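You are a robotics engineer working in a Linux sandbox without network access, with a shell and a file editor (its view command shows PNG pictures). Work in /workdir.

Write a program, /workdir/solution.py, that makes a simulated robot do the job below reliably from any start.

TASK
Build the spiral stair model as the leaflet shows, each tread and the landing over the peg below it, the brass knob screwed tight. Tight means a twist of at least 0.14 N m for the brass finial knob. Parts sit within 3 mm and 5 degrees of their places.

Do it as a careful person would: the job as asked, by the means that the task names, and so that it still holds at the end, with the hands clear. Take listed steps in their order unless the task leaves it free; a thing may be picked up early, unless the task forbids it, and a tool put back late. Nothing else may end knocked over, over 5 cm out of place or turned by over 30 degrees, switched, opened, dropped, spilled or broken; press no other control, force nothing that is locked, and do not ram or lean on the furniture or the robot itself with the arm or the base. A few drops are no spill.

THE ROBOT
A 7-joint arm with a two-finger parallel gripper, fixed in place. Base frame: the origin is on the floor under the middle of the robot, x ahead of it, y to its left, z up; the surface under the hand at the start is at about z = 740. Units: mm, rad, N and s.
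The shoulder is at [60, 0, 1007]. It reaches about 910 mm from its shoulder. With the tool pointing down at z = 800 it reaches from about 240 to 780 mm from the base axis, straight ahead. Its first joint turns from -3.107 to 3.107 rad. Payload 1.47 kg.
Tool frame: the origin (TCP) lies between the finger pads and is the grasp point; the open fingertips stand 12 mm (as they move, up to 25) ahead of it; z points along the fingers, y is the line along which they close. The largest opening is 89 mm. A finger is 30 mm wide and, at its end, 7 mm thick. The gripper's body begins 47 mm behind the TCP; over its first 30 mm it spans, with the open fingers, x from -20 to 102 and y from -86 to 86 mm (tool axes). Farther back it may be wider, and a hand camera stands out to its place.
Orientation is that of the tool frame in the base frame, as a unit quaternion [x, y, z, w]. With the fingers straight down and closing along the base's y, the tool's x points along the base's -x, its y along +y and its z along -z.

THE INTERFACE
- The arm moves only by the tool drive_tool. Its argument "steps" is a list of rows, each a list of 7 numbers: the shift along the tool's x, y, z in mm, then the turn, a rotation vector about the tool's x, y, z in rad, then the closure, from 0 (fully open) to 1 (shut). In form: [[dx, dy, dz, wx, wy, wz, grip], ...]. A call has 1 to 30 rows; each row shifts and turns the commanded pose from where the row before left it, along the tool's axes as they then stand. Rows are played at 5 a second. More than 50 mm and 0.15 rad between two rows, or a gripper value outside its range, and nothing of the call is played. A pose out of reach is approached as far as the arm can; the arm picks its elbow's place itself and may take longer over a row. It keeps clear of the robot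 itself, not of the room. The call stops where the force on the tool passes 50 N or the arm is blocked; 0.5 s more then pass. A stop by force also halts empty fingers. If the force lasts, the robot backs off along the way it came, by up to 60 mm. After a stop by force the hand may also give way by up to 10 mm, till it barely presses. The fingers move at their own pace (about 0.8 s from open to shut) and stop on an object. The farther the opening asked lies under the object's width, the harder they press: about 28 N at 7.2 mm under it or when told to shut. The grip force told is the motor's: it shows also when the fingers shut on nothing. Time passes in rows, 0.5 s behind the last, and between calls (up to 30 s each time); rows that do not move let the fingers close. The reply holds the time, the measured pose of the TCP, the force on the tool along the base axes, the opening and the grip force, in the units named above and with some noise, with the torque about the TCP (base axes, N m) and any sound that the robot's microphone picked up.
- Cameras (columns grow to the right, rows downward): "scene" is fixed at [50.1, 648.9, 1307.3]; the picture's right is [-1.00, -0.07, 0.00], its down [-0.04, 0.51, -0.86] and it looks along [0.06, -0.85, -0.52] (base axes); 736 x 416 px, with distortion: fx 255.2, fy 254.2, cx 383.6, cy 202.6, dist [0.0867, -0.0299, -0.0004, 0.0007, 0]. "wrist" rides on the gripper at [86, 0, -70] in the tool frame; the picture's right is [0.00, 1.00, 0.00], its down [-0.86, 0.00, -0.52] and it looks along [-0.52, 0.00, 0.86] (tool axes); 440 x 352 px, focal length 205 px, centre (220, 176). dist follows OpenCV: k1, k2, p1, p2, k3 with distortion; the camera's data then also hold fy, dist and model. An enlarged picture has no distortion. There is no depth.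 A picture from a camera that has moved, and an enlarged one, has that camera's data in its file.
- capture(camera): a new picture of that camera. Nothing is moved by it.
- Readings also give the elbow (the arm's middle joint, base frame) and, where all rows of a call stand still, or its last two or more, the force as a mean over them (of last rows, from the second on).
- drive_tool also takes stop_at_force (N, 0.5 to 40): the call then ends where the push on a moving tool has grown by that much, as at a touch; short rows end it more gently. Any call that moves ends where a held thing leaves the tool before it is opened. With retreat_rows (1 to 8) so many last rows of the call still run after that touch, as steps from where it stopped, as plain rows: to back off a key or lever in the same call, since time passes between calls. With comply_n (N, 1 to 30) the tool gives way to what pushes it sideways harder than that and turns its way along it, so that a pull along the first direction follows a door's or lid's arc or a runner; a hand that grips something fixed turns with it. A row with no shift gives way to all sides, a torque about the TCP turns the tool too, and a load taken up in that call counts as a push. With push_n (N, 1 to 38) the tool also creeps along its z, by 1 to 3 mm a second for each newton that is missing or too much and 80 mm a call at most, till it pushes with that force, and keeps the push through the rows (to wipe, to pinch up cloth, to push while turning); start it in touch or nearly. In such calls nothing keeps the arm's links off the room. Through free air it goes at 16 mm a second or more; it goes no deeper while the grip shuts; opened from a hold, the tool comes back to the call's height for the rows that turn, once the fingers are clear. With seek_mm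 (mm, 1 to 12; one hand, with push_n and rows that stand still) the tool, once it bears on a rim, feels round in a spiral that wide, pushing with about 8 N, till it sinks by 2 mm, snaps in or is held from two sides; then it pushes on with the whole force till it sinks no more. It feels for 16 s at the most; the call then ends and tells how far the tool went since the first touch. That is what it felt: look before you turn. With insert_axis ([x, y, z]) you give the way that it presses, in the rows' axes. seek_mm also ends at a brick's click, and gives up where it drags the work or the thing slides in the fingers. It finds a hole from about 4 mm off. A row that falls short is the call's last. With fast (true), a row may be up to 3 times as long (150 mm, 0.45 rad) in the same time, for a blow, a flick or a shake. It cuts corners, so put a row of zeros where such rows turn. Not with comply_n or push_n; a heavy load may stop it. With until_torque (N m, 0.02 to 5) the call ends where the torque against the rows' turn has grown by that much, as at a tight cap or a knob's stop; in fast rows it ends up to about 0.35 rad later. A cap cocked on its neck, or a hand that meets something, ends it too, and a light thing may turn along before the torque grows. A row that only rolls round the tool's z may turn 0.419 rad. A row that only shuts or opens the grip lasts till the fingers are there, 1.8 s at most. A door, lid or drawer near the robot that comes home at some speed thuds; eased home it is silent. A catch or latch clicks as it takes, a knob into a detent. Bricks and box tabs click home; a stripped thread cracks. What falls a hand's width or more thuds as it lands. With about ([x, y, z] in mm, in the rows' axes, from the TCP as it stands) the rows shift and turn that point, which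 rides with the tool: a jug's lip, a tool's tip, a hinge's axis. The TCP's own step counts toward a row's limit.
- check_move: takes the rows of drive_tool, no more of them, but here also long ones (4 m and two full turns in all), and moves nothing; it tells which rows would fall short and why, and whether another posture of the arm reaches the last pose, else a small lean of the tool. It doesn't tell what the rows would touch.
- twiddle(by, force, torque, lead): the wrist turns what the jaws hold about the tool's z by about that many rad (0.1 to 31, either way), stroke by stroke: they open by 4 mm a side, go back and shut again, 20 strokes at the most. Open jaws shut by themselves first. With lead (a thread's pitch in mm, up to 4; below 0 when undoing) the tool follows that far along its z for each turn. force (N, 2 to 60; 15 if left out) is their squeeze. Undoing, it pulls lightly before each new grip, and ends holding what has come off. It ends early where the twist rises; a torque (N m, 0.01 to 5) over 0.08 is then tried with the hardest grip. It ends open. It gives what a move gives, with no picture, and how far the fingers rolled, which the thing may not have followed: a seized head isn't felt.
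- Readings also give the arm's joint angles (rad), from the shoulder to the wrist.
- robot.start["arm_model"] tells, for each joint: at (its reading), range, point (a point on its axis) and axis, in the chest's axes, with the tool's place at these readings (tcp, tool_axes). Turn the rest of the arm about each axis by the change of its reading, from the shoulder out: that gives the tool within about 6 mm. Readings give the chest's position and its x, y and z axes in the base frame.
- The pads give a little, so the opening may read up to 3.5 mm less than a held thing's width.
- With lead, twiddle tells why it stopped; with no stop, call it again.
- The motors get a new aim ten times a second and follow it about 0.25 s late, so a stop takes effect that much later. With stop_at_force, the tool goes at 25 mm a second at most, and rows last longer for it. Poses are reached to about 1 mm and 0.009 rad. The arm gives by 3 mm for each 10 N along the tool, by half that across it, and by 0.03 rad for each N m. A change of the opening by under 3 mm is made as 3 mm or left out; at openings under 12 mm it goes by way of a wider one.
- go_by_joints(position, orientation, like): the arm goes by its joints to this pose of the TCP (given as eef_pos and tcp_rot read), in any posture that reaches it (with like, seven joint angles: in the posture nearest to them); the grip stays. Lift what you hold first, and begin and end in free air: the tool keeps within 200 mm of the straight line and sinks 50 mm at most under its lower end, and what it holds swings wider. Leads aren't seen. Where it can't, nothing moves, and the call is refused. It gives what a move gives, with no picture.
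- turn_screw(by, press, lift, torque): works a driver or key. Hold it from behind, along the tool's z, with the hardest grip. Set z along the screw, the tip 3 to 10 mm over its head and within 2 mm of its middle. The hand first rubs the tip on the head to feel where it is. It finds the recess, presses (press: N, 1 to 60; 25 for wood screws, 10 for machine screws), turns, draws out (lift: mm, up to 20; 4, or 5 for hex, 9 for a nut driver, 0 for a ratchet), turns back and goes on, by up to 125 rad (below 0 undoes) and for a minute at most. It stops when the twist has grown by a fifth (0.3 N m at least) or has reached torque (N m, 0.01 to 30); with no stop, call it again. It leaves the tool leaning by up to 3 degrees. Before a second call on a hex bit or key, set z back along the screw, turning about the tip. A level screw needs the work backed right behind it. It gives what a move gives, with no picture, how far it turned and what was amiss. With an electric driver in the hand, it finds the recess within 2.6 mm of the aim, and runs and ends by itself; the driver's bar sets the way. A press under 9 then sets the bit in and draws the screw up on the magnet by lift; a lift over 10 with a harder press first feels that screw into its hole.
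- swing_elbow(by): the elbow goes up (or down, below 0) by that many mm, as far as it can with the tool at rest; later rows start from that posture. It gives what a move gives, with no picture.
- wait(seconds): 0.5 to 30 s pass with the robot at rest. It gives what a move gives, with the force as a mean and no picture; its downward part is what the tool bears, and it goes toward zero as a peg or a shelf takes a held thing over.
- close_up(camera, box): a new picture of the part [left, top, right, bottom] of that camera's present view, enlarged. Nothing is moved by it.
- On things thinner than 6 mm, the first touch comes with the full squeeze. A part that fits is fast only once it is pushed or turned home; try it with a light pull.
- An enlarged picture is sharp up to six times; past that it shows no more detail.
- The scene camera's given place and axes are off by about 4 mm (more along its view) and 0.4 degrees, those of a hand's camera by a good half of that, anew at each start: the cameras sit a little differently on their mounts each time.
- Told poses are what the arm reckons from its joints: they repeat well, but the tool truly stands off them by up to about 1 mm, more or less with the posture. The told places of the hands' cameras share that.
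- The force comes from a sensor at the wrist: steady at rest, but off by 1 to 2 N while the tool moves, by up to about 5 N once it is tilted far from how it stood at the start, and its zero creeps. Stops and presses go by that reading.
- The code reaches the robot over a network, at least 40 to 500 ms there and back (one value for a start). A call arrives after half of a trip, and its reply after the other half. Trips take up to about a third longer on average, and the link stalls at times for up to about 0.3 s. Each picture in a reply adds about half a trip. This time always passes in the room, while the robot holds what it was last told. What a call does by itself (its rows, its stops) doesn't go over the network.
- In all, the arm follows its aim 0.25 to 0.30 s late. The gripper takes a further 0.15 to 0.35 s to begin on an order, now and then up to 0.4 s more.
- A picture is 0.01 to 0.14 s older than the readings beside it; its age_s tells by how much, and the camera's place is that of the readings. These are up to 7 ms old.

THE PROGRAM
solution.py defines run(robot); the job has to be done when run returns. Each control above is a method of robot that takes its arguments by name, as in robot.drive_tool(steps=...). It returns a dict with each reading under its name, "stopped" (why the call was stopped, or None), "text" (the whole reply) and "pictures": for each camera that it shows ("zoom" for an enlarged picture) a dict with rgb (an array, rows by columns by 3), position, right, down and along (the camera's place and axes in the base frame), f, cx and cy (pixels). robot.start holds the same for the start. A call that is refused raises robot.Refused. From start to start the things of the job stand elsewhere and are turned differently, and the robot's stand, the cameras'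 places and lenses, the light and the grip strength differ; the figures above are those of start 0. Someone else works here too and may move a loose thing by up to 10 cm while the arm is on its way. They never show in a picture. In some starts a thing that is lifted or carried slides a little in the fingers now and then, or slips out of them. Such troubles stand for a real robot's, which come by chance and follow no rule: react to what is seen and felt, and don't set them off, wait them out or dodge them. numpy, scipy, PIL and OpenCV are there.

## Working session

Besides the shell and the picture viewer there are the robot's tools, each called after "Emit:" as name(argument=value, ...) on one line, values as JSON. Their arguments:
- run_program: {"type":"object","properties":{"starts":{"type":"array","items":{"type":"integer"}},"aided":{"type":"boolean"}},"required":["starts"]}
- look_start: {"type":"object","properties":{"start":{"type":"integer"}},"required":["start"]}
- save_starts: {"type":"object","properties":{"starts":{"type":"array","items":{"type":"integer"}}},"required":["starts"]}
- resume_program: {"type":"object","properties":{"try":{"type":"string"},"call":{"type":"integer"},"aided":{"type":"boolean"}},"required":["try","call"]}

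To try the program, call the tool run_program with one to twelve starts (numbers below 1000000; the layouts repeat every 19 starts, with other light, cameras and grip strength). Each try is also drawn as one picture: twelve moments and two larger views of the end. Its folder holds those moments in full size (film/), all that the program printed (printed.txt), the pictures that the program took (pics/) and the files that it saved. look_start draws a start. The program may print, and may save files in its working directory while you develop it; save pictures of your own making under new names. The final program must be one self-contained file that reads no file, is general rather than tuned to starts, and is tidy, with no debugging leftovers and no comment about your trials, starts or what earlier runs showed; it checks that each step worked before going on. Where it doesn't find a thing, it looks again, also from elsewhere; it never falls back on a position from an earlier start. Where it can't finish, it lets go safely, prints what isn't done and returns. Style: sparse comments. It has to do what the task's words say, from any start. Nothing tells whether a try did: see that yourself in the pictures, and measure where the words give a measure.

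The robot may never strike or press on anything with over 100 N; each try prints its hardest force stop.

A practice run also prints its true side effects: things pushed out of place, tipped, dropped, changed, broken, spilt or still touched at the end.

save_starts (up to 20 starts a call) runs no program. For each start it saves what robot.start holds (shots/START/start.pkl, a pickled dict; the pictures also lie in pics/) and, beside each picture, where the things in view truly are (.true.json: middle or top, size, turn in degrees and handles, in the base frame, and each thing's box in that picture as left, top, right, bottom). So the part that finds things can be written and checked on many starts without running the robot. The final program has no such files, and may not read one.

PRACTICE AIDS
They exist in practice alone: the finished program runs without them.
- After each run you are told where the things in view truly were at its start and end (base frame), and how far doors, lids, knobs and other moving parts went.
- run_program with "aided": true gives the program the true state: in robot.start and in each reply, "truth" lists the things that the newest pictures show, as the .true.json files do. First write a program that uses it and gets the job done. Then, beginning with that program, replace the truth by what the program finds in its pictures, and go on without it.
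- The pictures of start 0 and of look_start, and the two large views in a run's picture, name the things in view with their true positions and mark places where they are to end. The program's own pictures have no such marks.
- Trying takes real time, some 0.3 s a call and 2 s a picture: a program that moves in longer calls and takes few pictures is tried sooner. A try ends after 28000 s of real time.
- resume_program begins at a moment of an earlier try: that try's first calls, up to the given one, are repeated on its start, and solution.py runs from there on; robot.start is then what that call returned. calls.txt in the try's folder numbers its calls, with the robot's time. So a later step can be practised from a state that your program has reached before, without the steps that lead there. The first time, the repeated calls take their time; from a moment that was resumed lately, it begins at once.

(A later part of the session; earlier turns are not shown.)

```bash
cd /workdir; ls; ls dev dev/src; wc -l dev/src/*.py; cat dev/build.sh; cat dev/src/00_head.py dev/src/10_kin.py dev/src/15_frames.py dev/src/20_parts.py dev/src/25_body.py
```

```text
__pycache__
dev
pics
runs
shots
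solution.py
start0
dev:
base.py
bases.pkl
build.sh
exp1.py
exp2.py
exp3.py
exp4.py
kin.py
lib.py
log.py
maps.py
mont.py
src
t_arm.py
t_c2.py
t_c3.py
t_c4.py
t_c5.py
t_cal.py
t_col.py
t_det.py
t_kin.py
t_plan.py
t_plan2.py
t_sur.py
t_x.py

dev/src:
00_head.py
10_kin.py
15_frames.py
20_parts.py
25_body.py
30_vision.py
40_plan.py
50_arm.py
60_job.py
   13 dev/src/00_head.py
   67 dev/src/10_kin.py
   51 dev/src/15_frames.py
  115 dev/src/20_parts.py
   59 dev/src/25_body.py
  298 dev/src/30_vision.py
  297 dev/src/40_plan.py
   48 dev/src/50_arm.py
  235 dev/src/60_job.py
 1183 total
#!/bin/bash
# usage: build.sh [extra dev file ...]
cd /workdir; cat dev/src/*.py "$@" > solution.py; python -m py_compile solution.py && wc -l solution.py
"""Builds the spiral stair model: twelve treads, the landing, the sleeve and the knob."""
import itertools

import cv2
import numpy as np
from scipy.spatial import cKDTree
from scipy.spatial.transform import Rotation


class Trouble(Exception):
    """A step did not work out."""


SHOULDER = np.array([60.0, 0.0, 1007.0])
UPPER, UPPER_OFF, FORE, FORE_OFF, WRIST_OFF, HAND = 293.0, 52.5, 342.5, 77.5, 76.0, 246.8
Q_MIN = np.array([-3.054, -2.024, -3.054, -0.052, -3.054, -1.658, -3.054])
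Q_MAX = np.array([3.054, 2.059, 3.054, 3.159, 3.054, 3.106, 3.054])


def dot(a, b):
    return (a * b).sum(-1)


def unit(a):
    return a / np.maximum(np.linalg.norm(a, axis=-1, keepdims=True), 1e-9)


def spin(v, axis, angle):
    """Turns v about an axis that is square to it."""
    return v * np.cos(angle)[..., None] + np.cross(axis, v) * np.sin(angle)[..., None]


def angle_about(a, b, axis):
    return np.arctan2(dot(np.cross(a, b), axis), dot(a, b))


def forward(q):
    """Frames (origin, axes) of the forearm, the wrist link and the tool."""
    q = np.moveaxis(np.asarray(q, float), -1, 0)
    up = np.array([0.0, 0.0, 1.0])
    a2 = spin(np.array([0.0, 1.0, 0.0]), up, q[0])
    a3 = spin(up, a2, q[1])
    a4 = spin(a2, a3, q[2])
    elbow = SHOULDER + UPPER * a3 + UPPER_OFF * np.cross(a4, a3)
    a5 = spin(a3, a4, q[3])
    wrist = elbow + FORE * a5 - FORE_OFF * np.cross(a4, a5)
    a6 = spin(a4, a5, q[4])
    z = spin(a5, a6, q[5])
    out = np.cross(z, a6)
    x = spin(out, z, q[6])
    return ((wrist, np.stack([np.cross(a6, a5), a6, a5], -1)),
            (wrist, np.stack([-out, a6, z], -1)),
            (wrist + WRIST_OFF * out + HAND * z, np.stack([x, np.cross(z, x), z], -1)))


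def inverse(p, R, q7):
    """All postures for a tool pose, four for each angle of the last joint; NaN where there is none."""
    q7 = np.asarray(q7, float)[:, None, None]
    sign6, sign2 = np.array([1.0, -1.0])[:, None], np.array([1.0, -1.0])
    z = R[:, 2]
    out = spin(R[:, 0], z, -q7)
    a6 = np.cross(out, z)
    wrist = p - HAND * z - WRIST_OFF * out
    d = np.linalg.norm(wrist - SHOULDER, axis=-1)
    line = unit(wrist - SHOULDER)
    l1, l2 = np.hypot(UPPER, UPPER_OFF), np.hypot(FORE, FORE_OFF)
    with np.errstate(invalid='ignore'):
        at_wrist = np.arccos((d * d + l2 * l2 - l1 * l1) / (2 * d * l2)) + np.arctan2(FORE_OFF, FORE)
        at_shoulder = np.arccos((d * d + l1 * l1 - l2 * l2) / (2 * d * l1)) + np.arctan2(UPPER_OFF, UPPER)
        a, b = dot(out, line), dot(z, line)
        q6 = np.arctan2(a, b) + sign6 * np.arccos(np.cos(at_wrist) / np.hypot(a, b))
    q6 = (q6 + np.pi) % (2 * np.pi) - np.pi
    a5 = spin(z, a6, -q6)
    a4 = unit(np.cross(line, a5))
    a3 = spin(line, a4, -at_shoulder)
    q1 = np.arctan2(sign2 * a3[..., 1], sign2 * a3[..., 0])
    q2 = sign2 * np.arccos(np.clip(a3[..., 2], -1, 1))
    q3 = angle_about(np.stack([-np.sin(q1), np.cos(q1), 0 * q1], -1), a4, a3)
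    q = np.broadcast_arrays(q1, q2, q3, at_wrist + at_shoulder, angle_about(a4, a6, a5), q6, q7)
    return np.stack(q, -1).reshape(-1, 7)


def frame(p=(0, 0, 0), R=np.eye(3)):
    T = np.eye(4)
    T[:3, :3], T[:3, 3] = R, p
    return T


def turn(axis, angle):
    return frame(R=Rotation.from_euler(axis, angle).as_matrix())


def flat(x, y, z, yaw):
    return frame((x, y, z)) @ turn('z', yaw)


def twist(v):
    return frame(v[:3], Rotation.from_rotvec(v[3:]).as_matrix())


def apply(T, P):
    return np.asarray(P, float) @ T[:3, :3].T + T[:3, 3]


def inv(T):
    return frame(-T[:3, :3].T @ T[:3, 3], T[:3, :3].T)


def shifted(T, by):
    return frame(by) @ T


def yaw_of(T):
    return np.arctan2(T[1, 0], T[0, 0])


def tilt_of(T):
    return np.arccos(np.clip(T[2, 2], -1, 1))


def wrap(a):
    return (a + np.pi) % (2 * np.pi) - np.pi


def rotvec(T):
    return Rotation.from_matrix(T[:3, :3]).as_rotvec()


def hand_at(p, yaw, lean=0.0):
    """Tool pose with the camera on the side of yaw, and the wrist leaning to that side."""
    return flat(*p, yaw) @ turn('y', lean) @ turn('x', np.pi)


# ---- The kit (mm). A part's frame lies at the bottom of its post hole, with x along the part.

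TABLE = 740.0
BASE_RADIUS, BASE_HEIGHT = 78.0, 14.0
POST_RADIUS, POST_HEIGHT = 4.0, 233.0
HOLE_RADIUS, PEG_HEIGHT = 4.5, 7.0
STEP_ANGLE = np.radians(24)
PEG = 34 * np.array([np.cos(STEP_ANGLE / 2), np.sin(STEP_ANGLE / 2)])
THREAD_PITCH, TIGHT = 1.25, 0.14
MARK = np.array([[16.0, -14], [74, -14], [74, 14], [16, 14]])
STRIP = np.array([[42, -11.5], [77, -11.5], [77, -8.5], [42, -8.5]])


def ring(radius, n):
    a = np.arange(n) * 2 * np.pi / n
    return radius * np.stack([np.cos(a), np.sin(a)], 1)


def at_height(xy, z):
    return np.column_stack([xy, np.full(len(xy), float(z))])


def polygon_edges(corners, z, dark_outside=True, spacing=2.0):
    """Edge samples as rows of point, tangent and the direction to the darker side."""
    rows = []
    for a, b in zip(corners, np.roll(corners, -1, 0)):
        n = max(1, round(np.linalg.norm(b - a) / spacing))
        t = unit(b - a)
        d = np.array([t[1], -t[0]]) * (1 if dark_outside else -1)
        rows += [[*(a + (b - a) * (k + 0.5) / n), z, *t, 0, *d, 0] for k in range(n)]
    return np.array(rows)


def circle_edges(centre, radius, z, dark_outside=True, n=20):
    out = at_height(ring(1, n), 0)
    return np.hstack([[*centre, z] + radius * out, np.cross([0, 0, 1], out), out if dark_outside else -out])


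def outline_edges(view, T, vertices, dark_outside):
    """Edge samples along the silhouette of a convex body."""
    uv = view.project(apply(T, vertices)).astype(np.float32)
    hull = vertices[cv2.convexHull(uv, returnPoints=False)[:, 0]]
    rows = []
    for a, b in zip(hull, np.roll(hull, -1, 0)):
        n = max(1, round(np.linalg.norm(b - a) / 1.5))
        rows += [[*(a + (b - a) * (k + 0.5) / n), *unit(b - a)] for k in range(n)]
    rows = np.array(rows)
    out = unit(rows[:, :3] - vertices.mean(0))
    return np.hstack([rows, out if dark_outside else -out])


def slab_points(outline, height):
    """Points on the top and round the sides of a prism."""
    rim = polygon_edges(outline, height, spacing=4)[:, :2]
    low, high = outline.min(0), outline.max(0)
    grid = itertools.product(np.arange(low[0] + 4, high[0], 7), np.arange(low[1] + 4, high[1], 7))
    inner = [p for p in grid if cv2.pointPolygonTest(outline.astype(np.float32), p, False) > 0]
    return np.vstack([at_height(np.vstack([outline, rim, inner]), height), at_height(rim, height / 3)])


class Kind:
    def __init__(self, name, outline, height, colour, width):
        self.name, self.outline, self.height, self.colour, self.width = name, outline, height, colour, width
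        self.vertices = np.vstack([at_height(outline, 0), at_height(outline, height)])
        self.points = slab_points(outline, height)
        self.middle = (self.vertices.min(0) + self.vertices.max(0)) / 2
        self.half = np.ptp(self.vertices, axis=0) / 2
        self.round = self.half[0] < 20
        self.openings = (width + 16, width + 7)
        self.grip_height = 8.0 if height > 25 else 2.2


class Slab(Kind):
    def __init__(self, name, outline, colour, width, pegged):
        super().__init__(name, outline, 15.0, colour, width)
        self.top = np.vstack([polygon_edges(outline, 15), circle_edges((0, 0), HOLE_RADIUS, 15, False),
                              circle_edges(PEG * [1, -1], 3.1, 15, False, 16)])
        if pegged:
            self.top = np.vstack([self.top, polygon_edges(STRIP, 15, False, 1.5)])
            self.points = np.vstack([self.points, at_height(PEG + ring(2.5, 4), 15 + PEG_HEIGHT)])

    def edges(self, view, T):
        return [(self.top, view.red)]


class Sleeve(Kind):
    def edges(self, view, T):
        rim = circle_edges((0, 0), 10, self.height, n=32)
        near = rim[rim[:, 6:] @ apply(inv(T), view.eye) > 30]
        hole = circle_edges((0, 0), HOLE_RADIUS, self.height, False)
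        return [(outline_edges(view, T, self.vertices, False), view.green), (np.vstack([hole, near]), 2 * view.red)]


class Knob(Kind):
    def edges(self, view, T):
        body = np.vstack([at_height(self.outline, 0), at_height(self.outline, 15), at_height(ring(11.8, 32), 19), [0, 0, 21]])
        return [(outline_edges(view, T, body, True), view.gold)]


POST_TIP = np.vstack([at_height(ring(radius, 24), POST_HEIGHT - down) for radius, down in ((3, 0), (4, 1.5), (4, 12))])
NOSE = ring(14, 16)[4:13]
TREAD = Slab('tread', np.vstack([[80, -14], [80, 14], NOSE]), 'wood', 28, True)
LANDING = Slab('landing', np.vstack([[80, -14], [80, 40], [22, 40], NOSE[1:]]), 'white', 54, False)
SLEEVE = Sleeve('sleeve', ring(10, 32), 28.0, 'black', 20)
KNOB = Knob('knob', ring(13.3, 32), 21.0, 'brass', 26)
ORDER = [TREAD] * 12 + [LANDING, SLEEVE, KNOB]


class Part:
    def __init__(self, kind, pose):
        self.kind, self.pose = kind, pose
        self.middle = apply(pose, kind.middle)
        self.points = apply(pose, kind.points)


# ---- The robot's shape, as rounded boxes: rows of centre, half size and rounding.

OPEN = 89.0
CAMERA = frame((85.75, 0, -70.95), np.array([[0, 1, 0], [-0.8558, 0, -0.5173], [-0.5173, 0, 0.8558]]).T)


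def fingertip(opening):
    """How far the fingertips stand ahead of the TCP."""
    return np.sqrt(50 ** 2 - (opening / 2 - 11) ** 2) - 24.8


def box(x, y, z):
    spans = np.array([x, y, z], float)
    return [*spans.mean(1), *np.abs(spans[:, 1] - spans[:, 0]) / 2, 0]


def balls(a, b, n):
    return [[*s[:3], 0, 0, 0, s[3]] for s in np.linspace(a, b, n)]


def finger_boxes(opening):
    y, t = opening / 2, fingertip(opening)
    side = [((-15, 15), (y, y + 7), (t - 15, t)), ((-16, 16), (y, y + 14), (t - 45, t - 15)),
            ((-14, 14), (y, y + 22), (t - 55, t - 32)), ((-12, 12), (y + 5, y + 37), (t - 75, t - 47)),
            ((-10, 10), (y + 10, min(y + 52, 87)), (t - 100, t - 62))]
    return np.array([box(xs, s * np.array(ys), zs) for xs, ys, zs in side for s in (1, -1)])


HAND_BOXES = np.array([box((-27, 29), (-52, 52), (-85, -45)), box((-36, 37), (-50, 50), (-150, -85)),
                       box((-30, 30), (-58, 58), (-176, -150)), box((-58, -25), (-20, 20), (-120, -79)),
                       box((72, 113), (-17, 17), (-102, -55)), box((35, 85), (-7, 7), (-126, -85))])
FOREARM_BOXES = np.array(balls((0, -25, 0, 42), (0, -58, 0, 44), 2) + balls((0, -66, -35, 40), (0, -68, -100, 38), 3)
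                         + balls((0, -55, -135, 40), (0, -10, -185, 44), 3) + balls((0, 0, -215, 46), (0, 0, -340, 55), 5)
                         + balls((0, -22, -40, 37), (0, -8, -150, 38), 5))
WRIST_BOXES = np.array(balls((0, 5, 0, 42), (-76, 0, 0, 45), 4) + balls((-76, 0, 25, 42), (-76, 0, 85, 39), 4)
                       + [[-40, 0, 28, 0, 0, 0, 36]])


def box_corners(b):
    return b[:3] + b[3:6] * np.array(list(itertools.product((-1, 1), repeat=3)))


def gap(origins, axes, boxes, obstacles, far=30.0):
    """Distance, at each pose, from the boxes to the table and the obstacles (rows of point and radius)."""
    up = axes[:, 2]
    bottoms = origins[:, 2:] + up @ boxes[:, :3].T - np.abs(up) @ boxes[:, 3:6].T - boxes[:, 6]
    least = np.minimum(bottoms.min(1) - TABLE, far)
    size = boxes[:, 3:6] + boxes[:, 6:] + far + 20
    low, high = (boxes[:, :3] - size).min(0), (boxes[:, :3] + size).max(0)
    centres, extents = origins + axes @ ((low + high) / 2), np.abs(axes) @ ((high - low) / 2)
    near = obstacles[((obstacles[:, :3] > (centres - extents).min(0)) & (obstacles[:, :3] < (centres + extents).max(0))).all(1)]
    local = (near[:, :3] - origins[:, None]) @ axes
    pose, point = np.nonzero(((local > low) & (local < high)).all(-1))
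    out = np.abs(local[pose, point].astype(np.float32)[:, None] - boxes[:, :3].astype(np.float32)) - boxes[:, 3:6].astype(np.float32)
    distance = np.sqrt(dot(np.maximum(out, 0), out)) + np.minimum(out.max(-1), 0) - boxes[:, 6]
    np.minimum.at(least, pose, distance.min(1) - near[point, 3])
    return least
```

```bash
cd /workdir; cat dev/src/30_vision.py
```

```text
# ---- Seeing


def table_tint(pic):
    """Red against blue of the table top, from a picture that is mostly of it."""
    L = np.log(pic['rgb'][:200].astype(np.float32) + 6)
    tint = L[..., 0] - L[..., 2]
    return float(np.median(tint[tint < np.percentile(tint, 15) + 0.12]))


def true_tool(told, mount):
    outward = unit((told[:3, 3] - SHOULDER) * [1, 1, 0])
    tilt = mount[6] * outward + mount[7] * np.array([-outward[1], outward[0], 0])
    return frame(told[:3, 3], Rotation.from_rotvec(tilt).as_matrix() @ told[:3, :3])


class View:
    """A picture with its camera. The mount error is a twist of the camera and two tilts of the wrist."""

    def __init__(self, pic, mount, tint):
        self.f, self.centre = pic['f'], np.array([pic['cx'], pic['cy']]) - 0.5
        self.told = frame(pic['position'], np.stack([pic['right'], pic['down'], pic['along']], 1)) @ inv(CAMERA)
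        self.set_mount(mount)
        rgb = pic['rgb'].astype(np.float32)
        self.shape = rgb.shape[:2]
        self.free = np.ones(self.shape, np.uint8)
        L = np.log(cv2.GaussianBlur(rgb, (0, 0), 0.7) + 6)
        table = np.abs(L[..., 0] - L[..., 2] - tint) < 0.12
        ref = np.median(L[table], 0) if table.mean() > 0.02 else 4.6 + np.array([tint / 2, 0, -tint / 2])
        L -= ref.astype(np.float32)
        self.tones = np.dstack([L[..., 0] - L[..., 2], L[..., 0] - L[..., 1], L[..., 1]])
        level = cv2.GaussianBlur(rgb, (0, 0), 0.5) / np.exp(ref).astype(np.float32)
        self.red, self.green = level[..., 0], level[..., 1]
        self.gold = level[..., 0] + level[..., 1] - 2 * level[..., 2]
        self.yellow = 2 * (L[..., 1] - L[..., 2])

    def set_mount(self, mount):
        self.tool = true_tool(self.told, mount)
        self.pose = self.tool @ CAMERA @ twist(mount[:6])
        self.eye = self.pose[:3, 3]

    def project(self, P):
        c = (P - self.eye) @ self.pose[:3, :3]
        return self.centre + self.f * c[..., :2] / np.maximum(c[..., 2:], 5.0)

    def on_plane(self, uv, z):
        ray = self.pose[:3, :3] @ [*(np.asarray(uv) - self.centre) / self.f, 1]
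        return self.eye + ray * (z - self.eye[2]) / min(ray[2], -1e-3)

    def inside(self, uv, border=2):
        return (uv > border).all(-1) & (uv < np.array(self.shape[::-1]) - 1 - border).all(-1)

    def sample(self, image, uv):
        uv = np.clip(uv, -9, 9999).astype(np.float32)
        return cv2.remap(image, uv[..., 0], uv[..., 1], cv2.INTER_LINEAR, borderMode=cv2.BORDER_REPLICATE)

    def hide(self, P):
        """Marks the picture of a convex body as not to be searched."""
        if ((P - self.eye) @ self.pose[:3, 2]).min() > 5:
            cv2.fillConvexPoly(self.free, cv2.convexHull(np.round(self.project(P)).astype(np.int32)), 0)

    def sees(self, P):
        uv = self.project(P)
        flat_uv = uv.reshape(-1, 2).round().astype(int).clip(0, np.array(self.shape[::-1]) - 1)
        return self.inside(uv) & (self.free[flat_uv[:, 1], flat_uv[:, 0]] > 0).reshape(uv.shape[:-1])

    def colours(self, P):
        """Masks of the colour classes at a grid of points."""
        warm, reddish, light = np.moveaxis(self.sample(self.tones, self.project(P)), -1, 0)
        seen = self.sees(P)
        brassy = reddish < 0.37 * warm
        masks = dict(table=(np.abs(warm) < 0.2) & (light > -0.7), wood=(warm > 0.75) & ~brassy & (light > -0.45),
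                     white=(warm > 0.25) & (warm < 0.7) & (light > 0.2), brass=(warm > 0.6) & brassy,
                     black=(warm < 0.62) & (light < np.where(warm > 0.22, -0.15, -0.65)))
        return {'seen': seen, **{name: mask & seen for name, mask in masks.items()}}


def match_edges(view, T, edges, image, reach):
    """Looks across each edge, up to reach mm, for the place where the image falls the most."""
    P, along, dark = apply(T, edges[:, :3]), edges[:, 3:6] @ T[:3, :3].T, edges[:, 6:] @ T[:3, :3].T
    uv = view.project(P)
    t = unit(view.project(P + 0.2 * along) - uv)
    n = np.stack([t[:, 1], -t[:, 0]], 1)
    n *= np.sign(dot(n, view.project(P + 0.2 * dark) - uv))[:, None]
    scale = view.f / np.median(np.linalg.norm(P - view.eye, axis=1))
    width = max(reach * scale, 1.5)
    s = np.arange(-np.ceil(width) - 2, np.ceil(width) + 2.1, 0.5)
    line = uv[:, None] + s[None, :, None] * n[:, None]
    profile = sum(view.sample(image, line + k * t[:, None]) for k in (-1, 0, 1)) / 3
    fall = profile[:, :-4] + profile[:, 1:-3] - profile[:, 3:-1] - profile[:, 4:]
    s = s[2:-2]
    peak = (fall[:, 1:-1] >= fall[:, :-2]) & (fall[:, 1:-1] > fall[:, 2:])
    merit = np.where(peak, np.minimum(fall[:, 1:-1], 0.8) * np.exp(-0.5 * (s[1:-1] / width) ** 2), 0)
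    k, i = merit.argmax(1) + 1, np.arange(len(P))
    a, b, c = fall[i, k - 1], fall[i, k], fall[i, k + 1]
    offset = s[k] + 0.25 * np.clip((a - c) / np.minimum(a - 2 * b + c, -1e-6), -1, 1)
    found = uv + offset[:, None] * n
    seen = view.sees(P)
    weight = np.clip((b - 0.1) / 0.2, 0, 1) * (merit.max(1) > 0) * seen * view.inside(found)
    return dict(points=edges[:, :3], normal=n, found=found, weight=weight, seen=seen,
                spread=np.full(len(P), max(width / 3, 0.5)), scale=scale)


def misses(view, T, match):
    return dot(view.project(apply(T, match['points'])) - match['found'], match['normal'])


def solve(errors, matches, x, prior, rounds=3):
    """Robust Gauss-Newton on errors(x), with x drawn to zero by its prior spread."""
    weight, spread = (np.concatenate([m[key] for m in matches]) for key in ('weight', 'spread'))
    for _ in range(rounds):
        r = errors(x)
        J = np.stack([(errors(x + 1e-4 * e) - r) / 1e-4 for e in np.eye(len(x))], 1)
        w = 0.3 * weight / (spread ** 2 + r ** 2)
        x = x - np.linalg.solve(J.T @ (J * w[:, None]) + np.diag(prior ** -2.0), J.T @ (w * r) + x / prior ** 2)
    return x


def agreement(errors, matches):
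    """Share of the edge samples in view that lie on an edge of the picture."""
    weight, seen = (np.concatenate([m[key] for m in matches]) for key in ('weight', 'seen'))
    near = np.abs(errors) < np.concatenate([np.full(len(m['seen']), 0.6 + 0.25 * m['scale']) for m in matches])
    return float((np.minimum(2 * weight, 1) * near).sum() / max(seen.sum(), 0.6 * len(seen)))


LYING = np.array([8, 8, 1e-3, 1e-5, 1e-5, 0.2])
HELD = np.array([2, 1, 2, 0.02, 0.06, 0.02])
LOOSE = np.array([5, 5, 5, 0.15, 0.15, 0.15])


def fit_pose(view, kind, T, prior, reaches=(5, 3, 1.5, 0.8, 0.5), about=None):
    """Moves a part's model from pose T onto its edges in the picture."""
    pivot = frame(kind.middle if about is None else about)
    prior = np.append(prior, 0.2)

    def pose(x):
        return T @ pivot @ twist(x[:6]) @ inv(pivot)

    def errors(x):
        now = pose(x)
        return np.concatenate([misses(view, now, m) for m in matches]) + x[6]

    x = np.zeros(7)
    for reach in reaches:
        matches = [match_edges(view, pose(x), edges, image, reach) for edges, image in kind.edges(view, pose(x))]
        x = solve(errors, matches, x, prior, 2)
    return pose(x), agreement(errors(x), matches)


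class Grid:
    """A map of the table at 2 mm a cell; rows run along x."""
    CELL = 2.0

    def __init__(self, x, y):
        self.corner = np.array([x[0], y[0]], float)
        self.xy = np.stack(np.meshgrid(np.arange(*x, self.CELL), np.arange(*y, self.CELL), indexing='ij'), -1)

    def at(self, z):
        return np.dstack([self.xy, np.full(self.xy.shape[:2], z)])

    def place(self, row, column):
        return self.corner + self.CELL * np.array([row, column])

    def cells(self, xy):
        index = np.round((np.asarray(xy)[..., :2] - self.corner) / self.CELL).astype(int)
        return tuple(np.moveaxis(index.clip(0, np.array(self.xy.shape[:2]) - 1), -1, 0))


def disc(diameter):
    n = int(diameter / Grid.CELL) | 1
    return cv2.getStructuringElement(cv2.MORPH_ELLIPSE, (n, n))


def correlate(image, kernel):
    return cv2.filter2D(image.astype(np.float32), -1, kernel.astype(np.float32) / kernel.sum(), borderType=cv2.BORDER_CONSTANT)


def stencil(kind, yaw, size=33):
    xy = apply(turn('z', yaw), at_height(kind.outline, 0) - kind.middle)[:, 1::-1] / Grid.CELL + size
    return cv2.fillPoly(np.zeros((2 * size + 1,) * 2, np.uint8), [np.round(xy * 16).astype(np.int32)], 1, shift=4)


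def blobs(mask, least_area):
    n, labels, stats, centres = cv2.connectedComponentsWithStats(mask.astype(np.uint8))
    return [(labels == i, stats[i], centres[i]) for i in range(1, n) if stats[i, 4] * Grid.CELL ** 2 >= least_area]


def on_table(blob, colours, least=0.4):
    """Whether table top shows round a blob."""
    blob = blob.astype(np.uint8)
    around = (cv2.dilate(blob, disc(56)) > cv2.dilate(blob, disc(16))) & colours['seen']
    return (colours['table'] & around).sum() >= least * max(around.sum(), 1)


def guess_slabs(view, grid, kind):
    colours = view.colours(grid.at(TABLE + kind.height))
    area = cv2.contourArea(kind.outline.astype(np.float32))
    mask = cv2.morphologyEx(colours[kind.colour].astype(np.uint8), cv2.MORPH_CLOSE, disc(10))
    yaws = np.radians(np.arange(0, 180 if kind is TREAD else 360, 7.5))
    stencils = [stencil(kind, yaw) for yaw in yaws]
    for blob, (left, top, w, h, size), _ in blobs(mask, 0.3 * area):
        if size * Grid.CELL ** 2 > 6 * area or not on_table(blob, colours, 0.25):
            continue
        top, left = max(top - 12, 0), max(left - 12, 0)
        window = np.s_[top:top + h + 24, left:left + w + 24]
        evidence = np.where(colours['seen'][window], 1.5 * mask[window] - 0.5, 0.5)
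        scores = np.stack([correlate(evidence, s) for s in stencils])
        while scores.max() > 0.62:
            k, row, column = np.unravel_index(scores.argmax(), scores.shape)
            middle = flat(*grid.place(top + row, left + column), TABLE, yaws[k])
            yield [middle @ turn('z', flip) @ frame(-kind.middle * [1, 1, 0]) for flip in ((0, np.pi) if kind is TREAD else (0,))]
            taken = np.zeros(evidence.shape, np.uint8)
            taken[row, column] = 1
            evidence[cv2.dilate(taken, stencils[k][::-1, ::-1]) > 0] = -0.5
            scores = np.stack([correlate(evidence, s) for s in stencils])


def guess_rounds(view, grid, kind):
    colours = view.colours(grid.at(TABLE + kind.height / 2))
    mask = cv2.morphologyEx(colours[kind.colour].astype(np.uint8), cv2.MORPH_CLOSE, disc(6))
    for blob, stats, centre in blobs(cv2.morphologyEx(mask, cv2.MORPH_OPEN, disc(12)), 170):
        if stats[4] * Grid.CELL ** 2 < 2000 and on_table(blob, colours):
            yield [flat(*grid.place(*centre[::-1]), TABLE, 0)]


def find_parts(view, grid):
    found = []
    for kind in (TREAD, LANDING, SLEEVE, KNOB):
        for guesses in (guess_rounds if kind.round else guess_slabs)(view, grid, kind):
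            pose, quality = max((fit_pose(view, kind, T, LYING) for T in guesses), key=lambda fit: fit[1])
            if quality > (0.4 if kind.round else 0.55):
                found.append(Part(kind, frame(pose[:3, 3]) if kind.round else pose))
    return found


def find_base(views, grid):
    """Rough pose of the base: on its top, at the post, with x along the white mark."""
    colours = [view.colours(grid.at(TABLE + BASE_HEIGHT)) for view in views]
    seen = np.maximum(sum(c['seen'].astype(float) for c in colours), 1)
    dark, table = (sum(c[name].astype(float) for c in colours) / seen for name in ('black', 'table'))
    inner = np.pad(disc(2 * BASE_RADIUS), 12)
    outer = disc(2 * BASE_RADIUS + 48) - inner
    score = correlate(dark, inner) * np.minimum(correlate(table, outer), 0.5)
    if score.max() < 0.25:
        return None
    centre = grid.place(*np.unravel_index(score.argmax(), score.shape))
    inside = np.array([(x, y, 0) for x in range(20, 72, 4) for y in range(-12, 13, 4)], float)

    def brightness(yaw):
        P = apply(flat(*centre, TABLE + BASE_HEIGHT, yaw), inside)[None]
        return sum((np.clip(view.sample(view.green, view.project(P)), 0, 1.2) * view.sees(P)).sum() for view in views) / \
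            max(sum(view.sees(P).sum() for view in views), 1)

    return flat(*centre, TABLE + BASE_HEIGHT, max(np.radians(np.arange(0, 360, 2)), key=brightness))


def find_open_table(views, grid):
    """The cells of the table top that are in sight, with the small things on it filled in."""
    covered = ~np.any([view.colours(grid.at(TABLE))['table'] for view in views], 0)
    _, labels = cv2.connectedComponents(cv2.morphologyEx(covered.astype(np.uint8), cv2.MORPH_OPEN, disc(50)))
    border = np.concatenate([labels[0], labels[-1], labels[:, 0], labels[:, -1]])
    return ~np.isin(labels, border[border > 0])


def base_edges(view, T):
    eye = apply(inv(T), view.eye)
    rim = circle_edges((0, 0), BASE_RADIUS, 0, False, 120)
    far_rim = rim[rim[:, 6:] @ eye > -BASE_RADIUS + 10]
    tangents = np.arctan2(eye[1], eye[0]) + np.arccos(POST_RADIUS / max(np.hypot(*eye[:2]), 5)) * np.array([1, -1])
    post = np.array([[POST_RADIUS * np.cos(a), POST_RADIUS * np.sin(a), z, 0, 0, 1, np.cos(a), np.sin(a), 0]
                     for a in tangents for z in np.arange(POST_HEIGHT - 110, POST_HEIGHT - 14, 2.0)])
    tip = outline_edges(view, T, POST_TIP, True)
    tip = tip[tip[:, 2] > POST_HEIGHT - 6]
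    return [(polygon_edges(MARK, 0), view.red), (far_rim, view.green), (np.vstack([post, tip]), view.yellow)]


def fit_base(views, base, mount_spread, reaches):
    """Pose of the base and error of the camera's mount, from pictures taken all round the post."""
    def pose(x):
        return shifted(base, x[8:11]) @ turn('z', x[11])

    def errors(x):
        for view in views:
            view.set_mount(x[:8])
        now = pose(x)
        return np.concatenate([misses(m['view'], now, m) + x[12 + m['set']] for m in matches])

    x = np.zeros(15)
    prior = np.array([*mount_spread, 10, 10, 0.15, 0.1, 0.3, 0.3, 1.0])
    for reach in reaches:
        matches = [dict(match_edges(view, pose(x), edges, image, reach), view=view, set=k)
                   for view in views for k, (edges, image) in enumerate(base_edges(view, pose(x)))]
        for m in matches:
            m['spread'] = np.maximum(m['spread'], 0.3 * m['scale'])
        x = solve(errors, matches, x, prior)
    return pose(x), x[:8], agreement(errors(x), matches)
```

```bash
cd /workdir; cat dev/src/40_plan.py dev/src/50_arm.py
```

```text
# ---- Planning

Q_LOW = np.array([-2.3, -1.3, -1.7, 0.6, -2.3, 0.1, -3.0])
Q_HIGH = np.array([2.3, 1.9, 1.7, 2.95, 2.3, 2.9, 3.0])
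HOVER, OVER_POST = 60, 22
LEVERS = np.array([800, 800, 450, 600, 300, 300, 120])


def usable(Q):
    return Q[((Q > Q_LOW) & (Q < Q_HIGH)).all(1)]


def awkwardness(Q):
    return Q[:, 2] ** 2 + 0.1 * Q[:, 4] ** 2 + 0.1 * Q[:, 0] ** 2 + 10 * np.maximum(np.abs(Q[:, 6]) - 2.75, 0) ** 2


def postures(T):
    return usable(inverse(T[:3, 3], T[:3, :3], np.arange(Q_LOW[6], Q_HIGH[6], 0.025)))


def tool_pose(q):
    return frame(*forward(q)[2])


def follow(q, poses):
    """The postures that take the tool through the poses with the least motion, or None."""
    path = [q]
    for T in poses:
        for _ in range(6):
            P, R = forward(q + np.vstack([np.zeros(7), 1e-5 * np.eye(7)]))[2]
            errors = np.hstack([T[:3, 3] - P, 150 * np.cross(R, T[:3, :3], axis=-2).sum(-1)])
            if np.abs(errors[0]).max() < 0.3:
                break
            J = (errors[0] - errors[1:]).T / 1e-5
            q = q + J.T @ np.linalg.solve(J @ J.T, errors[0])
        else:
            return None
        path.append(q)
    return np.array(path) if len(usable(np.array(path))) == len(path) else None


def padded(points, radius):
    return np.column_stack([points, np.full(len(points), float(radius))])


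class Space:
    """The room as the robot has to mind it, for one opening of the fingers and one load."""

    def __init__(self, obstacles, opening, held=None):
        self.obstacles, self.held = obstacles, held
        self.hand = np.vstack([HAND_BOXES, finger_boxes(opening)])

    def hand_gap(self, origins, axes):
        least = gap(origins, axes, self.hand, self.obstacles)
        if self.held:
            load = np.array([[0, 0, 0, *self.held.kind.half, 0]])
            least = np.minimum(least, gap(origins + axes @ self.held.middle, axes @ self.held.pose[:3, :3], load, self.obstacles))
        return least

    def arm_gap(self, Q):
        fore, wrist, _ = forward(Q)
        return np.minimum(gap(*fore, FOREARM_BOXES, self.obstacles),
                          gap(*wrist, WRIST_BOXES, self.obstacles))

    def gaps(self, Q):
        return np.minimum(self.arm_gap(Q), self.hand_gap(*forward(Q)[2]))

    def posture(self, poses, margin=8):
        """A posture at the first pose from which the tool can go through the others, or None."""
        poses = np.array(poses)
        Q = postures(poses[-1])
        if not len(Q) or any(self.hand_gap(T[:, :3, 3], T[:, :3, :3]).min() < 0 for T in (poses[-1:], poses[:-1]) if len(T)):
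            return None
        room = self.arm_gap(Q)
        Q, room = Q[room > margin], room[room > margin]
        for q in Q[np.argsort(awkwardness(Q) + 0.03 * (30 - room))][:20:4]:
            path = follow(q, poses[-2::-1])
            if path is not None and self.arm_gap(path).min() > margin:
                return path[-1]
        return None

    def passable(self, q, poses):
        path = follow(q, poses)
        return path is not None and self.gaps(path[1:]).min() > -1

    def route(self, start, goal):
        """Postures to pass on a free way from start to goal, or None."""
        ends = np.array([start, goal])
        end_gaps, end_places = self.gaps(ends), forward(ends)[2][0]
        nodes, known = [start, goal, *detours(start), *detours(goal)], {}

        def free(i, j):
            if (i, j) not in known:
                Q = np.linspace(nodes[i], nodes[j], 3 + int(np.linalg.norm(LEVERS * (nodes[i] - nodes[j])) / 22))
                away = np.linalg.norm(forward(Q)[2][0][:, None] - end_places, axis=-1)
                wanted = np.minimum((end_gaps + 0.15 * away).min(1), 24) - 2
                known[i, j] = all((self.gaps(Q[k:k + 8]) > wanted[k:k + 8]).all() for k in range(0, len(Q), 8))
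            return known[i, j]

        def length(way):
            return sum(np.linalg.norm(LEVERS * (nodes[i] - nodes[j])) + 80 for i, j in zip(way, way[1:]))

        ways = [(0, *via, 1) for n in (0, 1, 2) for via in itertools.combinations(range(2, len(nodes)), n)]
        for way in sorted(ways, key=length):
            if all(free(i, j) for i, j in sorted(zip(way, way[1:]), key=length)):
                return [q for i, j in zip(way, way[1:]) for q in legs(nodes[i], nodes[j])]
        return None


def detours(q):
    """Postures above q and nearer to the robot."""
    T = tool_pose(q)
    inward = unit((SHOULDER - T[:3, 3]) * [1, 1, 0])
    for rise, pull in itertools.product({50, max(980 - T[2, 3], 50), max(1075 - T[2, 3], 50)}, (0, 80, 200)):
        Q = postures(shifted(T, pull * inward + [0, 0, rise]))
        if len(Q):
            yield Q[np.argmin(dot(Q - q, Q - q))]


def legs(a, b):
    """Splits a move by the joints so that the tool keeps near a straight line in each part."""
    P = forward(np.linspace(a, b, 9))[2][0]
    off = np.linalg.norm(P - np.linspace(P[0], P[-1], 9), axis=1).max()
    if off < 130 and P[:, 2].min() > min(P[0, 2], P[-1, 2]) - 30:
        return [b]
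    return legs(a, (a + b) / 2) + legs((a + b) / 2, b)


def straight(a, b, step, angle_step=0.1):
    """Poses on the straight way from a to b, without a."""
    shift, turning = b[:3, 3] - a[:3, 3], rotvec(inv(a) @ b)
    n = int(max(np.linalg.norm(shift) / step, np.linalg.norm(turning) / angle_step)) + 1
    return [shifted(a, k / n * shift) @ twist([0, 0, 0, *k / n * turning]) for k in range(1, n + 1)]


def raised(T, by):
    return shifted(T, (0, 0, by))


def down_to(T, height):
    return [raised(T, height), *straight(raised(T, height), T, 12)]


def grasp(kind, along, facing, lean):
    """Tool pose in a part's frame, with the pads' lower corners just above the part's bottom."""
    corner = 15 * np.cos(lean) * np.clip(lean / 0.8, -1, 1)
    tips = frame((0, 0, kind.grip_height + 15 * abs(np.sin(lean)))) @ hand_at((-corner, 0, 0), 0, lean)
    place = turn('z', facing) @ frame((along, 0, 0)) if kind.round else flat(along, kind.middle[1], 0, facing)
    return place @ tips @ frame((0, 0, -fingertip(kind.width)))


def fitting_grasps(kind):
    """Grasps in which a part can go onto the post: the hand has to stay beside it, the camera outside."""
    if kind.round:
        return [grasp(kind, 0, facing, 0) for facing in np.radians(np.arange(0, 360, 20))]
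    return [grasp(kind, 68, 0, lean) for lean in np.radians([8, 5, 12, 16])]


def moving_grasps(kind):
    leans = np.radians([0, -15, 15, -28, -38, -47])
    if kind.round:
        return [grasp(kind, along, facing, lean) for lean in leans for along in (0, -7, 7)
                for facing in np.radians(np.arange(0, 360, 20))]
    return [grasp(kind, along, facing, lean) for lean in leans
            for along in ((33, 50, 16, 66, 4) if kind is TREAD else (48, 34, 64)) for facing in (0, np.pi)]


def pressing_poses(kind):
    """Tool poses in a part's frame with the shut fingertips on its top."""
    spots = [(x, kind.middle[1] * (x > 20), kind.height) for x in ((58, 14, 70) if kind is TREAD else (48, 66, 14))]
    return [hand_at(spot, facing, lean) @ frame((-15 * np.sign(lean), 0, -fingertip(0)))
            for lean in np.radians([0, -20, -35, -45, -52]) for spot in spots for facing in np.radians(np.arange(0, 360, 30))]


BASE_POINTS = np.vstack([
    padded(np.vstack([at_height(ring(r, int(1.5 * r)), 0) for r in np.arange(BASE_RADIUS, 10, -9)]), 1.5),
    padded([(r * np.cos(a), r * np.sin(a), 8 - BASE_HEIGHT) for side in np.radians([54, 234])
            for r in (82, 88, 94, 100) for a in side + np.arange(-12, 13, 4) / r], 1.5),
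    padded([(0, 0, z) for z in np.arange(POST_HEIGHT - 4, 0, -5)], POST_RADIUS + 3)])


class Scene:
    """What is known of the table and the things on it."""

    def __init__(self, camera):
        self.grid = Grid((220, 1000), (-680, 840))
        self.camera = padded(camera + 40 * np.array(list(itertools.product((-1, 0, 1), repeat=3))), 20)
        unknown = itertools.product(range(380, 900, 25), range(-600, 760, 25), [TABLE + 280])
        self.room = np.vstack([self.camera, padded(list(unknown), 5)])
        self.base, self.margin, self.loose, self.built = None, None, [], 0

    def set_open_table(self, mask):
        """Whatever ends the open table may lean over its far side as the leaflet does."""
        self.margin = Grid.CELL * cv2.distanceTransform(np.pad(mask, 1).astype(np.uint8), cv2.DIST_L2, 3)[1:-1, 1:-1]
        last = np.where(mask.any(0), len(mask) - mask[::-1].argmax(0), 0)
        last = -cv2.dilate(-last[None].astype(np.float32), np.ones((1, 25)))[0]
        feet = [self.grid.place(last[column], column) for column in range(0, len(last), 9)]
        slope = [(x + run, y, TABLE + min(1.75 * run, 270)) for x, y in feet for run in range(0, int(1000 - x), 10)]
        self.room = np.vstack([self.camera, padded(np.reshape(slope, (-1, 3)), 12)])

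    def on_open_table(self, points, margin):
        return self.margin[self.grid.cells(points)] > margin

    def seat(self, k):
        """Where the k-th part belongs."""
        return self.base @ flat(0, 0, sum(kind.height for kind in ORDER[:k]), min(k, 12) * STEP_ANGLE)

    def from_post(self, part):
        return np.linalg.norm(part.middle[:2] - self.base[:2, 3])

    def obstacles(self, without=None, built=None):
        clouds = [self.room] + [padded(part.points, 2) for part in self.loose if part is not without]
        if self.base is not None:
            clouds.append(np.column_stack([apply(self.base, BASE_POINTS[:, :3]), BASE_POINTS[:, 3]]))
            clouds += [padded(apply(self.seat(k), ORDER[k].points), 1) for k in range(built or self.built)]
        return np.vstack(clouds)

    def reach(self, part, grasps, openings, built=None):
        """The first grasp that the arm can come down to, with the opening and the posture above it."""
        obstacles = self.obstacles(built=built)
        for margin in (16, 7):
            for opening in openings:
                space = Space(obstacles, opening)
                for G in grasps:
                    q = space.posture(down_to(part.pose @ G, HOVER), margin)
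                    if q is not None:
                        return G, opening, q
        return None

    def pick_plan(self, part, grasps, built=None):
        return self.reach(part, grasps, part.kind.openings, built)

    def tip_height(self, k):
        return self.base[2, 3] + POST_HEIGHT - self.seat(k)[2, 3]

    def on_post(self, k, height, swivel):
        """The k-th part so high over its seat. It is swivelled at the top and turns back on the way down."""
        share = 1 if ORDER[k].round else np.interp(height, (20, max(self.tip_height(k) - 25, 21)), (0, 1))
        return self.seat(k) @ flat(0, 0, height, share * swivel)

    def fitting_plan(self, k, G):
        """The swivel and the posture above the post from which the k-th part can be lowered in grasp G."""
        space = Space(self.obstacles(), ORDER[k].width + 8)
        heights = np.linspace(self.tip_height(k) + OVER_POST, 0, int(self.tip_height(k) / 12) + 4)
        if ORDER[k].round:
            swivels = np.radians([90, -90, 60, -60, 120, -120, 30, -30, 0]) - yaw_of(self.seat(k) @ G)
        else:
            swivels = np.radians([0, 15, -15, 30, -30, 50, -50])
        for margin, swivel in itertools.product((14, 5), swivels):
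            q = space.posture([self.on_post(k, h, swivel) @ G for h in heights], margin)
            if q is not None:
                return swivel, q
        return None

    def parking(self, part, G):
        """Free places within easy reach for a part held in grasp G, the nearest first."""
        spots = self.grid.at(TABLE)[::12, ::12].reshape(-1, 3)
        radius = np.linalg.norm((spots - SHOULDER)[:, :2], axis=1)
        spots = spots[self.on_open_table(spots, 70) & (radius > 330) & (radius < 640)
                      & (np.linalg.norm(spots[:, :2] - self.base[:2, 3], axis=1) > 180)]
        others = np.vstack([self.room[:, :3], *(other.points for other in self.loose if other is not part)])
        room = cKDTree(others).query(spots)[0] - part.kind.half[0]
        options = [(np.linalg.norm(spot - part.middle) + 60 * abs(yaw) + 10 * max(35 - free, 0), *spot, yaw)
                   for spot, free in zip(spots, room) if free > 20 for yaw in np.radians(np.arange(-135, 181, 45))]
        space = Space(self.obstacles(without=part), part.kind.width + 12)
        for _, x, y, z, yaw in sorted(options)[:400]:
            parked = Part(part.kind, flat(x, y, z, yaw_of(part.pose) + yaw) @ frame(-part.kind.middle * [1, 1, 0]))
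            q = space.posture(down_to(parked.pose @ G, HOVER), 16)
            if q is not None and self.pick_plan(parked, fitting_grasps(part.kind)[:6], len(ORDER) - 2):
                yield parked, q

    def drags(self, part):
        """Shifts over the table that bring a part nearer or give the fingers room, the best first."""
        obstacles = self.obstacles(without=part)
        tree = cKDTree(obstacles[obstacles[:, 2] < TABLE + 30, :2])
        rim = apply(part.pose, polygon_edges(part.kind.outline, 0, spacing=4)[:, :3])

        def room(shift):
            return tree.query((rim + shift)[:, :2])[0].min()

        def cost(shift):
            radius = np.linalg.norm((part.middle + shift - SHOULDER)[:2])
            behind = part.middle + shift - self.base[:3, 3]
            shade = max(120 - abs(np.cross(unit((self.base[:3, 3] - SHOULDER) * [1, 1, 0]), behind)[2]), 0) * (behind[0] > 0)
            return max(radius - 680, 0) + 4 * max(24 - room(shift), 0) + 0.3 * shade + 0.1 * np.linalg.norm(shift)

        options, least_room = [], min(room(0) + 0.5, 7)
        least_margin = min(self.margin[self.grid.cells(rim)].min() - 1, 20)
        for direction in at_height(ring(1, 24), 0):
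            for length in range(10, 181, 10):
                shift = length * direction
                if room(shift) < least_room or not self.on_open_table(rim + shift, least_margin).all():
                    break
                options.append(shift)
        return [shift for shift in sorted(options, key=cost) if cost(shift) < cost(np.zeros(3)) - 8]


# ---- Moving


class Arm:
    def __init__(self, robot):
        self.robot = robot
        self.read(robot.start)
        self.aim, self.opening, self.held = self.pose, OPEN, None

    def read(self, reply):
        self.q, self.force, self.width = np.array(reply['joint angles']), np.array(reply['wrist_force']), reply['width']
        self.pose = frame(reply['eef_pos'], Rotation.from_quat(reply['tcp_rot']).as_matrix())
        self.stopped = reply['stopped']
        return reply

    def drive(self, poses, **options):
        """Takes the tool through the poses; False if it was stopped on the way."""
        for first in range(0, len(poses), 30):
            way = [self.aim, *poses[first:first + 30]]
            moves = [inv(a) @ b for a, b in zip(way, way[1:])]
            rows = [[*map(float, (*m[:3, 3], *rotvec(m), np.clip(1 - self.opening / OPEN, 0, 1)))] for m in moves]
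            self.read(self.robot.drive_tool(steps=rows, **options))
            if self.stopped:
                fine = [T for a, b in zip(way, way[1:]) for T in straight(a, b, 0.2, 0.005)]
                self.aim = min(fine, key=lambda T: np.linalg.norm((T - self.pose)[:3] * [50, 50, 50, 1]))
                return False
            self.aim = way[-1]
        return True

    def line(self, T, step=20, **options):
        return self.drive(straight(self.aim, T, step), **options)

    def grip(self, opening):
        if opening != self.opening:
            self.opening = opening
            self.drive([self.aim])

    def rest(self):
        self.read(self.robot.wait(seconds=0.5))

    def swing(self, q):
        T = tool_pose(q)
        self.read(self.robot.go_by_joints(position=T[:3, 3].tolist(), like=q.tolist(),
                                          orientation=Rotation.from_matrix(T[:3, :3]).as_quat().tolist()))
        self.aim = self.pose if self.stopped else T
        return not self.stopped
```

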